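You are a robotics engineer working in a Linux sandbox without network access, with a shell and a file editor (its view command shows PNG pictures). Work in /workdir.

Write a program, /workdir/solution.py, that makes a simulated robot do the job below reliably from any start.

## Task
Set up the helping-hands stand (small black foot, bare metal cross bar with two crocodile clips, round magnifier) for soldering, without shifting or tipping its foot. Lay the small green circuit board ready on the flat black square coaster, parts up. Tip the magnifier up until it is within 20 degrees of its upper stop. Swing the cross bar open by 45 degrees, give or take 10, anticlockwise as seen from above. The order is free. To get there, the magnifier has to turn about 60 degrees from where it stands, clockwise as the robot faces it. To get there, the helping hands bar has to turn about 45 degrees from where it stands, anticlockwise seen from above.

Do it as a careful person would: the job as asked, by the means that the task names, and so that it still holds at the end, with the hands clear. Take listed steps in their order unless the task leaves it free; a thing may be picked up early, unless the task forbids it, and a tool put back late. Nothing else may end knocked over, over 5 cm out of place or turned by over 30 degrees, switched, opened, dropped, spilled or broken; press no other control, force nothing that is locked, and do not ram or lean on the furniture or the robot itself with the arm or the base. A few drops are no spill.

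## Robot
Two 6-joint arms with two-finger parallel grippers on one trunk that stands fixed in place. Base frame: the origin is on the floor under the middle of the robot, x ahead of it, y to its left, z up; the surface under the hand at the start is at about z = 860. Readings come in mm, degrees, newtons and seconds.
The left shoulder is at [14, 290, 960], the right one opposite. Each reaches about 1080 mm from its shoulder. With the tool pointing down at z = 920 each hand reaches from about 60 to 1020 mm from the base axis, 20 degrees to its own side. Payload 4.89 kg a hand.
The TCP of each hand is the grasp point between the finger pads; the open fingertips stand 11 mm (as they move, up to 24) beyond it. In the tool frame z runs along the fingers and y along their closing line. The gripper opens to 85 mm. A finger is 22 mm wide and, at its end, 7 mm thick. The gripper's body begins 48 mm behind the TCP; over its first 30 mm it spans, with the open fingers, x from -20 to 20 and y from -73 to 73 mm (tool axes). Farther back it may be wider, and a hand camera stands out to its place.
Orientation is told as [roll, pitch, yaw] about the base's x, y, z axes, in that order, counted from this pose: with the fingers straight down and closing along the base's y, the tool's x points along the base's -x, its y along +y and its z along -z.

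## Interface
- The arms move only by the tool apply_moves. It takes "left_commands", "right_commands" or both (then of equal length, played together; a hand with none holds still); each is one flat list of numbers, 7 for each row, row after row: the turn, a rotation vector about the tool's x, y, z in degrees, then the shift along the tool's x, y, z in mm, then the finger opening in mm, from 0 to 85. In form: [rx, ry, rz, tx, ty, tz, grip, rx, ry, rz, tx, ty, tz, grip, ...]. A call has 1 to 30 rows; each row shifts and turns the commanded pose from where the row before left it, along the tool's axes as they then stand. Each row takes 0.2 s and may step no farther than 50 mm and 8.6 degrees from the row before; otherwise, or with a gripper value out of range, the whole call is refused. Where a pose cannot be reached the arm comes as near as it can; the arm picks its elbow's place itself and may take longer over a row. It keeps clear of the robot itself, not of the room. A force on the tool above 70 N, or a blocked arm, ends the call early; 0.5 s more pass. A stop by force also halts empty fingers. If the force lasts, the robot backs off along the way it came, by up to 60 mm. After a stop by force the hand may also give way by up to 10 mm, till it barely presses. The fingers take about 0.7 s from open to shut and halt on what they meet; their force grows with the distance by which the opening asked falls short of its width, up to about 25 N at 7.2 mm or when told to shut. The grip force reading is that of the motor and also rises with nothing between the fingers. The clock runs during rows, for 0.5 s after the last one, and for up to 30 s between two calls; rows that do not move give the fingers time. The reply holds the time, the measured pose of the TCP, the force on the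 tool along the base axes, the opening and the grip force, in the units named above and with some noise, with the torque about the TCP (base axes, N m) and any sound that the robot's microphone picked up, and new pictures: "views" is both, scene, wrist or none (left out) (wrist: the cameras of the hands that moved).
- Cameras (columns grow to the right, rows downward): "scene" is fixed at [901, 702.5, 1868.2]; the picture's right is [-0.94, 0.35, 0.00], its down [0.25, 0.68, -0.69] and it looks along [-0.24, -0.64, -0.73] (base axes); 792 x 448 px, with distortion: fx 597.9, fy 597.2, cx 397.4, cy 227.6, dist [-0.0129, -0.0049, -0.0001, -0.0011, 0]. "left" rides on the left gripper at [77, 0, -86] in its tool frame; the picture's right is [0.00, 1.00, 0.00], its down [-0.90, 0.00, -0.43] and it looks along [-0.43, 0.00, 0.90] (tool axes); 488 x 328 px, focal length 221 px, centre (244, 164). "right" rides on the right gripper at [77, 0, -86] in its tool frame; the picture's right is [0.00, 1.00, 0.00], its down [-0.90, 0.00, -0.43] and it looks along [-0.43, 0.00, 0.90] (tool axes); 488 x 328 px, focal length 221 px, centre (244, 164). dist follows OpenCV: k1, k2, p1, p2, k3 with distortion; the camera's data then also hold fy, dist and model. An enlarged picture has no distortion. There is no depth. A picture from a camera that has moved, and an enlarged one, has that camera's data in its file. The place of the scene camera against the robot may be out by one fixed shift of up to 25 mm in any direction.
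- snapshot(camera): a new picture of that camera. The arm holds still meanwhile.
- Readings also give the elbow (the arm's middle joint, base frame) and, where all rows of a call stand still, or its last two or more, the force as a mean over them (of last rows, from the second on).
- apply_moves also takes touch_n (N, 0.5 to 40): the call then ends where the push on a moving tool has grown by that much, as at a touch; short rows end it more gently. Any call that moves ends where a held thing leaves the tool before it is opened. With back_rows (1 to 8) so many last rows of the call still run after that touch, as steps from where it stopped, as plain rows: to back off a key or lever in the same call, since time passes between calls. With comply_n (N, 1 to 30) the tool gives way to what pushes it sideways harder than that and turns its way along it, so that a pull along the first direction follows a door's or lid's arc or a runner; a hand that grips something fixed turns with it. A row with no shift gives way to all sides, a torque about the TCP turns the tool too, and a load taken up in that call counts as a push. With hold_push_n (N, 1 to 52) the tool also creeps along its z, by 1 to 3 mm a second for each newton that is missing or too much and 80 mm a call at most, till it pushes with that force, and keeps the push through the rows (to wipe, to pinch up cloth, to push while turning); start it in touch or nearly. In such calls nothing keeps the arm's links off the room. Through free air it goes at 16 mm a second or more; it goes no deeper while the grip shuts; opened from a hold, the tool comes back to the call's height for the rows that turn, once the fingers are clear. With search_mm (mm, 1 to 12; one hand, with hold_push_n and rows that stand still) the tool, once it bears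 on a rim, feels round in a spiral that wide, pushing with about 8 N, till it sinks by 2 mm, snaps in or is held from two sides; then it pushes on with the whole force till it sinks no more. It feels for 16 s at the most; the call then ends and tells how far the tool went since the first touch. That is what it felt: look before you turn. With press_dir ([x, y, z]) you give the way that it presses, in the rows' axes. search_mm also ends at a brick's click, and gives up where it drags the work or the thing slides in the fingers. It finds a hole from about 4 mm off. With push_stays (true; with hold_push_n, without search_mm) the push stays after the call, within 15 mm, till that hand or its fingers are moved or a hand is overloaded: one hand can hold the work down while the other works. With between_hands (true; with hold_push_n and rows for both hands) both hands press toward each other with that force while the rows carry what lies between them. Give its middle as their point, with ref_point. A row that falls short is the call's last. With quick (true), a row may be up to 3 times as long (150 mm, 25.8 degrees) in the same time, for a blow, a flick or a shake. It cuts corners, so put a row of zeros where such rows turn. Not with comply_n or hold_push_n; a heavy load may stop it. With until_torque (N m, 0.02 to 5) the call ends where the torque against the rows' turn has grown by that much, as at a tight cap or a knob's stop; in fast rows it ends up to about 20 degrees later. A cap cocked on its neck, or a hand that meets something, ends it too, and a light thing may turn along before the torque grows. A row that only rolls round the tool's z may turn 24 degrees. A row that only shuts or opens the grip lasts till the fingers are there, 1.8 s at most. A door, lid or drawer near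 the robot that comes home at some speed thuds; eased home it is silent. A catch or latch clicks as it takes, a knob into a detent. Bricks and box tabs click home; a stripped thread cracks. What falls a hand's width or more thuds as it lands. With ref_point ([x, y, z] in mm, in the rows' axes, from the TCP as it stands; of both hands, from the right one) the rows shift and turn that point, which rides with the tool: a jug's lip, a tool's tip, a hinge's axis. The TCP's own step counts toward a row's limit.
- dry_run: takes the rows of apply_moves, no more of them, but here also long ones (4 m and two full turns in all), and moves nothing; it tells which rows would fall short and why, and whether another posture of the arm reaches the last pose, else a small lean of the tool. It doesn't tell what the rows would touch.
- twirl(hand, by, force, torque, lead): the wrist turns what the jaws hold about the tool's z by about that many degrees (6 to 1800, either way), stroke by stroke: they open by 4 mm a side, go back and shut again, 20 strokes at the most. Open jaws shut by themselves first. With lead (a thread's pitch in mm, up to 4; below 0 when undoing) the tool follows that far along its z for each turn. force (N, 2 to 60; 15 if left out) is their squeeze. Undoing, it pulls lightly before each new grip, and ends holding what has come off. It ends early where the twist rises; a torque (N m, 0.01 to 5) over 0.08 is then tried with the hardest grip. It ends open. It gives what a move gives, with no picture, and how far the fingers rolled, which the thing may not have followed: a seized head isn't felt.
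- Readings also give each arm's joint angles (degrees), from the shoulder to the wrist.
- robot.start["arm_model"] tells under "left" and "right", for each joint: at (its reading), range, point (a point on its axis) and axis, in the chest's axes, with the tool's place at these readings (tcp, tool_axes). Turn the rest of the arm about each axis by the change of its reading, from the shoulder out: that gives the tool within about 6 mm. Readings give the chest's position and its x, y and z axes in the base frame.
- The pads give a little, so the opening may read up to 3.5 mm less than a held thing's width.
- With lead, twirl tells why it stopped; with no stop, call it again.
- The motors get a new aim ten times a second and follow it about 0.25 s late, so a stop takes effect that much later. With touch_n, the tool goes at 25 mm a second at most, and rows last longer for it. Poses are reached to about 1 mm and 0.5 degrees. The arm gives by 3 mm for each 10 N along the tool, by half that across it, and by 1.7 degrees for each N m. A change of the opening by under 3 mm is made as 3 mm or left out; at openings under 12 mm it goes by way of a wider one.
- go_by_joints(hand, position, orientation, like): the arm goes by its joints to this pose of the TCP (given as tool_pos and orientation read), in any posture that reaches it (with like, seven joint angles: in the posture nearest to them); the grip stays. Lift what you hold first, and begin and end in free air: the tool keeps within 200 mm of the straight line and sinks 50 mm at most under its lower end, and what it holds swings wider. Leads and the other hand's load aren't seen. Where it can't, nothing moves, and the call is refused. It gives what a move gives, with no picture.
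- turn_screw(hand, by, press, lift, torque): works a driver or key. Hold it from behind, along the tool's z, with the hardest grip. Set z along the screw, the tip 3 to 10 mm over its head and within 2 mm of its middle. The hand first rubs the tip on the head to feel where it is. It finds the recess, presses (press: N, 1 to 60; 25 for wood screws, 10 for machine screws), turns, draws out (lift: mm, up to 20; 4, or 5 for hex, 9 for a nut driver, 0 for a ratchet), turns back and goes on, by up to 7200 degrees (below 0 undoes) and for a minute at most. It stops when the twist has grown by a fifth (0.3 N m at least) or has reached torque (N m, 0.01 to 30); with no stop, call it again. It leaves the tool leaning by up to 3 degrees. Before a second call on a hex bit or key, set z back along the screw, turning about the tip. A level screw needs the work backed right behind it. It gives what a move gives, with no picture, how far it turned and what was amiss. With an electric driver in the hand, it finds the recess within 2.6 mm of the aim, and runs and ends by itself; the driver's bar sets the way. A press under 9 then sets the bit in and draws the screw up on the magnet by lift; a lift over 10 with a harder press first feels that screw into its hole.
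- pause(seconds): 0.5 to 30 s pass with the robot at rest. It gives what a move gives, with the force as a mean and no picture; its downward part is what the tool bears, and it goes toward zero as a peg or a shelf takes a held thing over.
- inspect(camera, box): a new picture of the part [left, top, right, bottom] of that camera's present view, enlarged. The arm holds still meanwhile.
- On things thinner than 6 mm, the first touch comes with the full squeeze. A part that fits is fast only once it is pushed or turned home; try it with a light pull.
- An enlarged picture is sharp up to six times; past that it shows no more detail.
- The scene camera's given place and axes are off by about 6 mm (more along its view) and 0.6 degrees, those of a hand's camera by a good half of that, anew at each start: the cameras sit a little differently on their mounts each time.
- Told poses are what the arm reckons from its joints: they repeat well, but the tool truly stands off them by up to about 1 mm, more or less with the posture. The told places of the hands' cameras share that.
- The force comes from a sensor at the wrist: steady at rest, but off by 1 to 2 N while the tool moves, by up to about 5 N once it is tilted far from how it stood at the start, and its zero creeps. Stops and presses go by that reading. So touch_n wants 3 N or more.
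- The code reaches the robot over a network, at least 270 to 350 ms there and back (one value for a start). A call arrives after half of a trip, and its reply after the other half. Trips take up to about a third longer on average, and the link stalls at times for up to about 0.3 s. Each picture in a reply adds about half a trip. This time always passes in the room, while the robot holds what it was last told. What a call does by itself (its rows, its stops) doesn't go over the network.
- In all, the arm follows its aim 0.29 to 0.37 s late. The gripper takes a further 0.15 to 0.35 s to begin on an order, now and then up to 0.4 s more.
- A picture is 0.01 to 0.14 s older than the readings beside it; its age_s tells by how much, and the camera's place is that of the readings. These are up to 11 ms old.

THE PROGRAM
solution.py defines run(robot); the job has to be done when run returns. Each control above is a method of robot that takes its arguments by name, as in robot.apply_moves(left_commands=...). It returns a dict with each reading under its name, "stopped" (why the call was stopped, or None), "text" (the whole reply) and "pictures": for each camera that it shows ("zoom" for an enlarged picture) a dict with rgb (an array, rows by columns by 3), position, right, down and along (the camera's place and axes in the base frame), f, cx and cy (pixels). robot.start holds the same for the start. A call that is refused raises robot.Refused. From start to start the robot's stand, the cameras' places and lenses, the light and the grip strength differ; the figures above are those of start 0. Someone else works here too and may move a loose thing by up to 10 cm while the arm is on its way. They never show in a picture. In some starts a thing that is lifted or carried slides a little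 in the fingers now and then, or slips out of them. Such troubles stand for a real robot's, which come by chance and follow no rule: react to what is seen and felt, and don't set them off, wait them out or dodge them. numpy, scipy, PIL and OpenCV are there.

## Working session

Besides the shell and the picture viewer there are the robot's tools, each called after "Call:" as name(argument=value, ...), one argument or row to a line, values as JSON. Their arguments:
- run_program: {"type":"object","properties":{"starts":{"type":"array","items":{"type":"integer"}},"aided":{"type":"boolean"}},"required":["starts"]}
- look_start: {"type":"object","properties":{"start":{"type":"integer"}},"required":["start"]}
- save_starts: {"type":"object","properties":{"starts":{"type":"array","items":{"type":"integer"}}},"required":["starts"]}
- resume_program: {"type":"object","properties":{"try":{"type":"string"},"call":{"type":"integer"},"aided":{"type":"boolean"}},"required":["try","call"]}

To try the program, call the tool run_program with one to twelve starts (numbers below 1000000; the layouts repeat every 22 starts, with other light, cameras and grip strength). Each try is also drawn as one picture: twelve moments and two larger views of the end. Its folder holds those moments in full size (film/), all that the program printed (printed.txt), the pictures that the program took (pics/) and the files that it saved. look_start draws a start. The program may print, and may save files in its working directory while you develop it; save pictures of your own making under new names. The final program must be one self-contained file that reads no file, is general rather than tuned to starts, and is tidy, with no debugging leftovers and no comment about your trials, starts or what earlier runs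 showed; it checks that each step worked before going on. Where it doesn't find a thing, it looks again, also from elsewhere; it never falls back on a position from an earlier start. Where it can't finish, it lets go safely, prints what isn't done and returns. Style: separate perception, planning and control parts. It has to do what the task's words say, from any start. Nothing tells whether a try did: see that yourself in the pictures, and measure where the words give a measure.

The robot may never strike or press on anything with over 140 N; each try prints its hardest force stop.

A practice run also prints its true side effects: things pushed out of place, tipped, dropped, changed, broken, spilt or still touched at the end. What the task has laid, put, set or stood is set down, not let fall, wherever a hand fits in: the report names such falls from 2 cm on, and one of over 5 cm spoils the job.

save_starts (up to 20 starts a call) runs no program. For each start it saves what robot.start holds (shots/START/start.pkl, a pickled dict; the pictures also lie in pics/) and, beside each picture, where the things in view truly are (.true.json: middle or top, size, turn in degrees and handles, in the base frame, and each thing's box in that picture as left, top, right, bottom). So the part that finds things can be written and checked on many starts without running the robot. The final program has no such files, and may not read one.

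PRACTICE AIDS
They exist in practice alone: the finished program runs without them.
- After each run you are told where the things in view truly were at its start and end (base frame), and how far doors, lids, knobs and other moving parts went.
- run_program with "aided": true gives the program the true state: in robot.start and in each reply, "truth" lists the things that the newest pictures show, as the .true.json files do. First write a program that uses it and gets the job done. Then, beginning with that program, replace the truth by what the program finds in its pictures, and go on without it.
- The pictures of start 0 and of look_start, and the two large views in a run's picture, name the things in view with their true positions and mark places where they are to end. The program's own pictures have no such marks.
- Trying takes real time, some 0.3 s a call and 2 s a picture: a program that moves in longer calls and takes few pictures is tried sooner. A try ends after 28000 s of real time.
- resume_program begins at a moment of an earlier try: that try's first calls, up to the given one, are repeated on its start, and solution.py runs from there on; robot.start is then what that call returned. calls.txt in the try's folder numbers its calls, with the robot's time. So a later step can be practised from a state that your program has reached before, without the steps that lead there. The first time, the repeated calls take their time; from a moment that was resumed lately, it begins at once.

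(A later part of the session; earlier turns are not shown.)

View /workdir/runs/022_start130419/film.png

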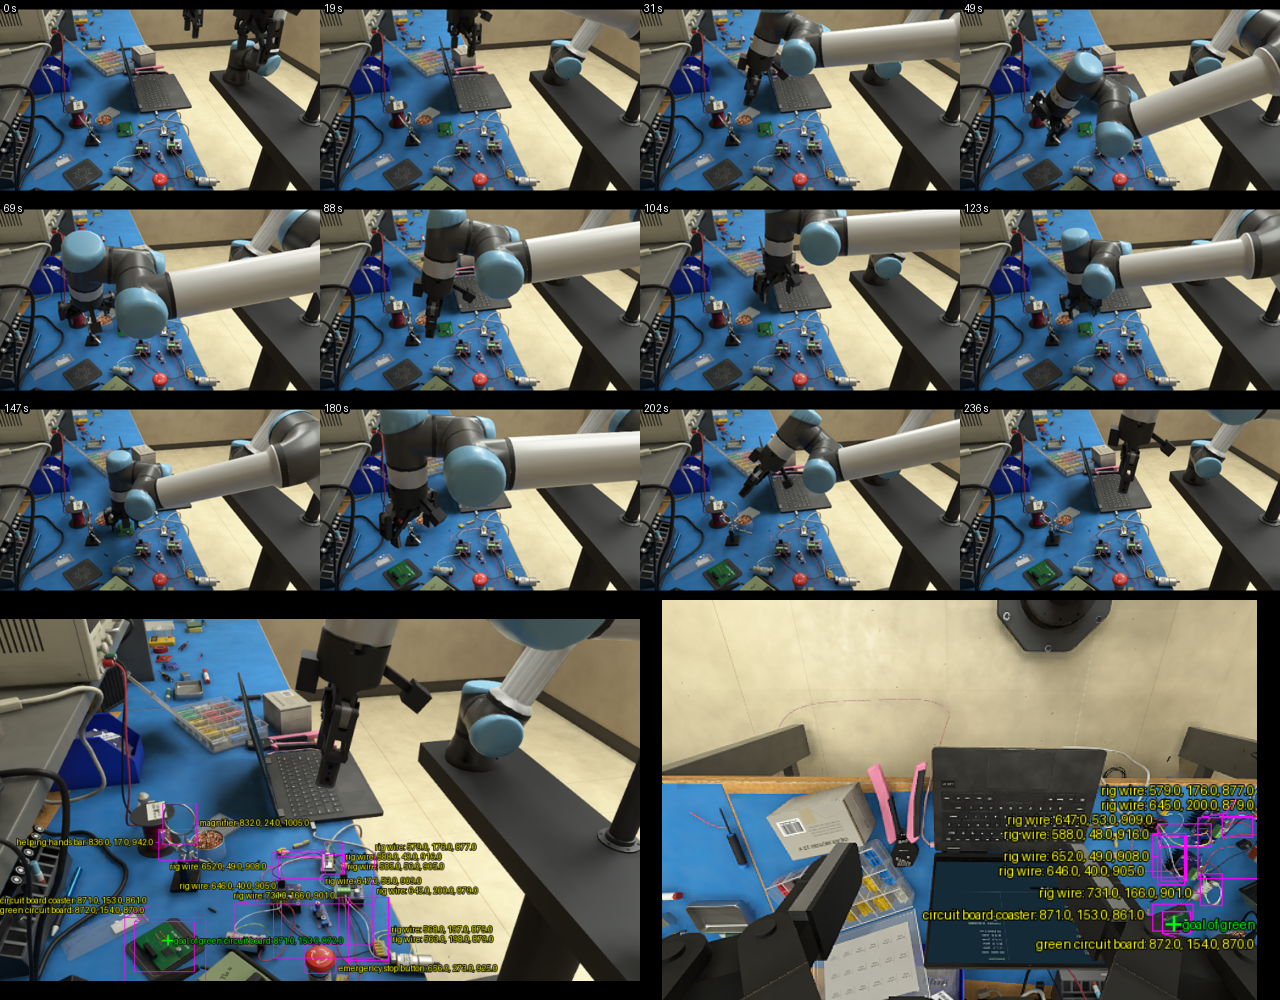

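View /workdir/runs/021_start106/film.png

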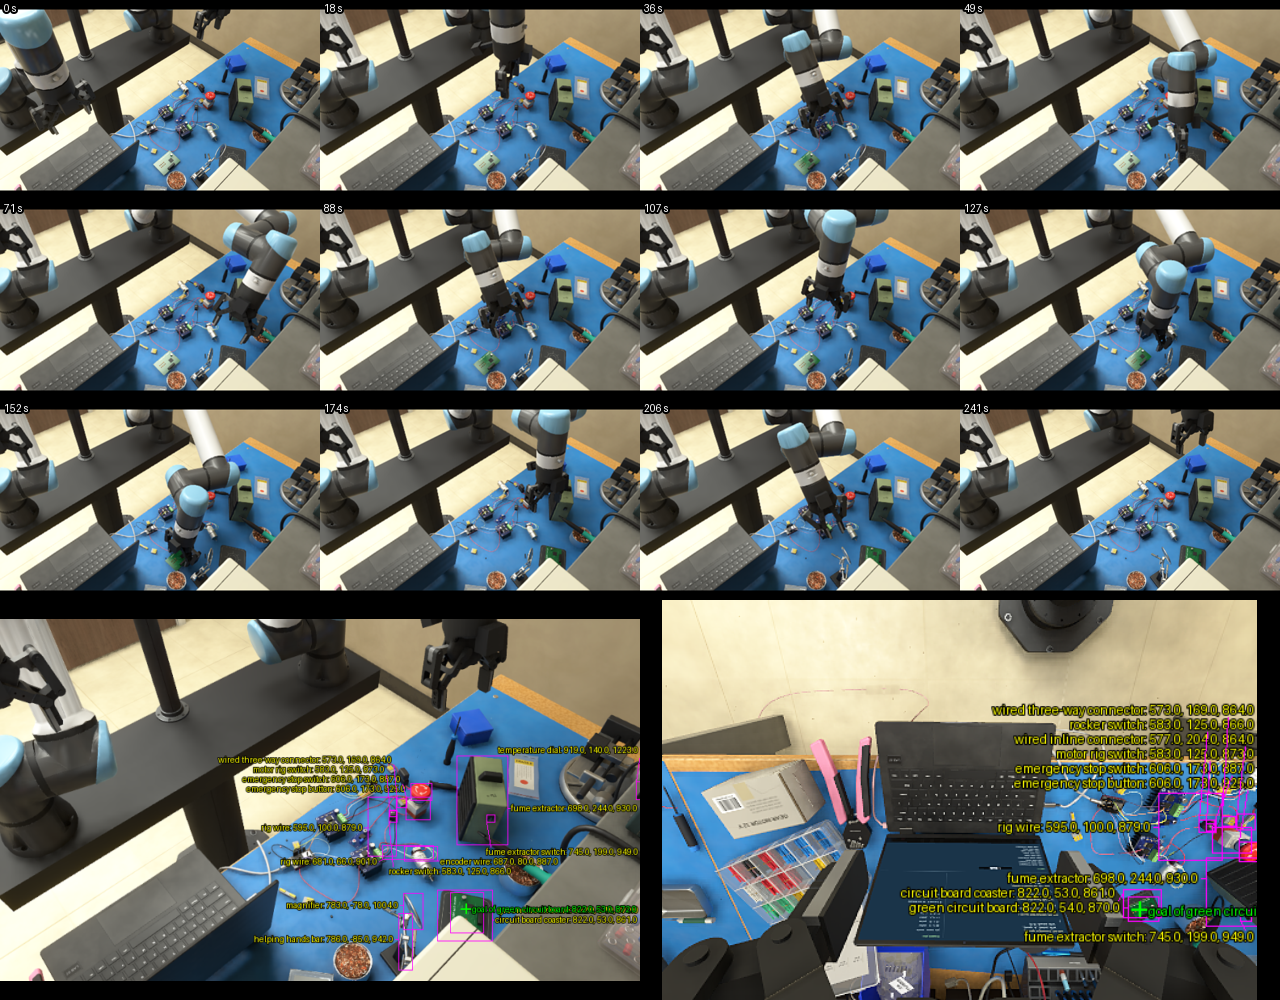

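```bash
cd /workdir && cut -c1-150 runs/022_start130419/calls.txt | sed -n 72,130p; echo ------; cut -c1-150 runs/022_start420020/calls.txt | sed -n 72,106p; ls runs/022_start130419/pics | grep png | tr '\n' ' '
```

```text
72 91.6 s snapshot
73 97.2 s dry_run
74 100.4 s apply_moves
75 100.7 s snapshot
76 101.1 s dry_run
77 103.8 s apply_moves
78 104.1 s snapshot
79 104.6 s snapshot
80 106.4 s dry_run
81 110.0 s apply_moves
82 110.3 s snapshot
83 113.2 s apply_moves
84 114.8 s apply_moves
85 116.5 s apply_moves
86 118.0 s apply_moves
87 119.7 s apply_moves
88 121.4 s apply_moves
89 123.2 s apply_moves
90 123.5 s dry_run
91 127.8 s apply_moves
92 128.1 s snapshot
93 128.5 s dry_run
94 131.3 s apply_moves
95 131.6 s snapshot
96 132.1 s dry_run
97 135.0 s apply_moves
98 135.3 s snapshot
99 135.7 s dry_run
100 138.1 s apply_moves
101 138.3 s snapshot
102 138.9 s snapshot
103 141.0 s dry_run
104 143.8 s apply_moves
105 144.0 s snapshot
106 147.0 s apply_moves
107 148.6 s apply_moves
108 150.1 s apply_moves
109 151.6 s apply_moves
110 158.6 s apply_moves
111 158.9 s snapshot
112 160.9 s apply_moves
113 163.0 s apply_moves
114 164.8 s apply_moves
115 166.5 s apply_moves
116 166.8 s dry_run
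117 170.3 s apply_moves
118 170.6 s snapshot
119 171.1 s dry_run
120 173.8 s apply_moves
121 174.1 s snapshot
122 174.6 s dry_run
123 177.2 s apply_moves
124 177.4 s snapshot
125 177.9 s dry_run
126 180.2 s apply_moves
127 180.5 s snapshot
128 181.0 s dry_run
129 183.4 s apply_moves
130 183.7 s snapshot
------
72 97.1 s snapshot
73 103.0 s dry_run
74 106.2 s apply_moves
75 106.6 s snapshot
76 107.1 s dry_run
77 109.9 s apply_moves
78 110.2 s snapshot
79 110.8 s snapshot
80 112.8 s dry_run
81 115.5 s apply_moves
82 115.8 s snapshot
83 118.8 s apply_moves
84 120.4 s apply_moves
85 122.0 s apply_moves
86 123.6 s apply_moves
87 130.4 s apply_moves
88 130.7 s snapshot
89 132.8 s apply_moves
90 135.0 s apply_moves
91 136.6 s apply_moves
92 138.4 s apply_moves
93 138.9 s dry_run
94 142.4 s apply_moves
95 142.7 s snapshot
96 143.2 s dry_run
97 146.0 s apply_moves
98 146.4 s snapshot
99 146.9 s dry_run
100 149.5 s apply_moves
101 149.9 s snapshot
102 150.4 s dry_run
103 152.8 s apply_moves
104 153.1 s snapshot
105 153.7 s dry_run
106 155.9 s apply_moves
000_left.png 000_right.png 000_scene.png 002_left.png 006_left.png 009_left.png 013_left.png 016_left.png 020_left.png 021_zoom.png 022_zoom.png 026_left.png 027_zoom.png 028_zoom.png 032_left.png 033_zoom.png 034_zoom.png 037_left.png 038_zoom.png 039_zoom.png 044_left.png 059_left.png 060_zoom.png 062_zoom.png 065_left.png 066_zoom.png 067_zoom.png 071_left.png 072_zoom.png 073_zoom.png 076_left.png 077_zoom.png 078_zoom.png 083_left.png 086_left.png 090_left.png 094_left.png 095_left.png 099_left.png 111_left.png 115_left.png 118_left.png 121_left.png 123_left.png 126_left.png 134_left.png 142_left.png 145_left.png 148_left.png 152_left.png 155_left.png 169_left.png 170_zoom.png 171_zoom.png 174_left.png 175_zoom.png 176_zoom.png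 180_left.png 181_zoom.png 182_zoom.png 185_left.png 186_zoom.png 187_zoom.png 190_left.png 194_left.png 197_left.png 200_left.png 
```

```bash
cd /workdir && python3 -c "
from PIL import Image
d='runs/022_start130419/pics/'
n=['090','094','099','118','121','126']
im=Image.new('RGB',(488*3,328*2))
order=['090','094','099','118','121','126']
for i,k in enumerate(order): im.paste(Image.open(d+k+'_left.png'),(488*(i%3),328*(i//3)))
im.save('v/slip130419.png')
"
```

```text
(no output)
```

View /workdir/v/slip130419.png

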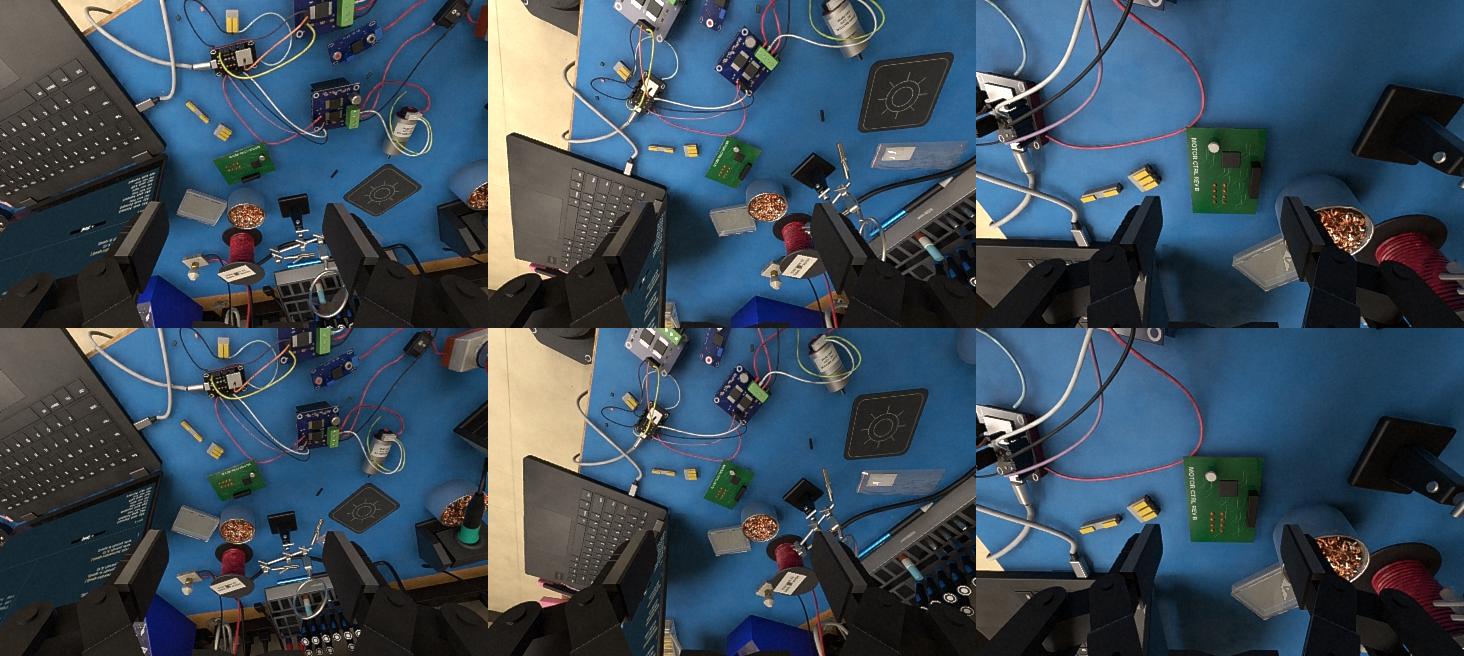

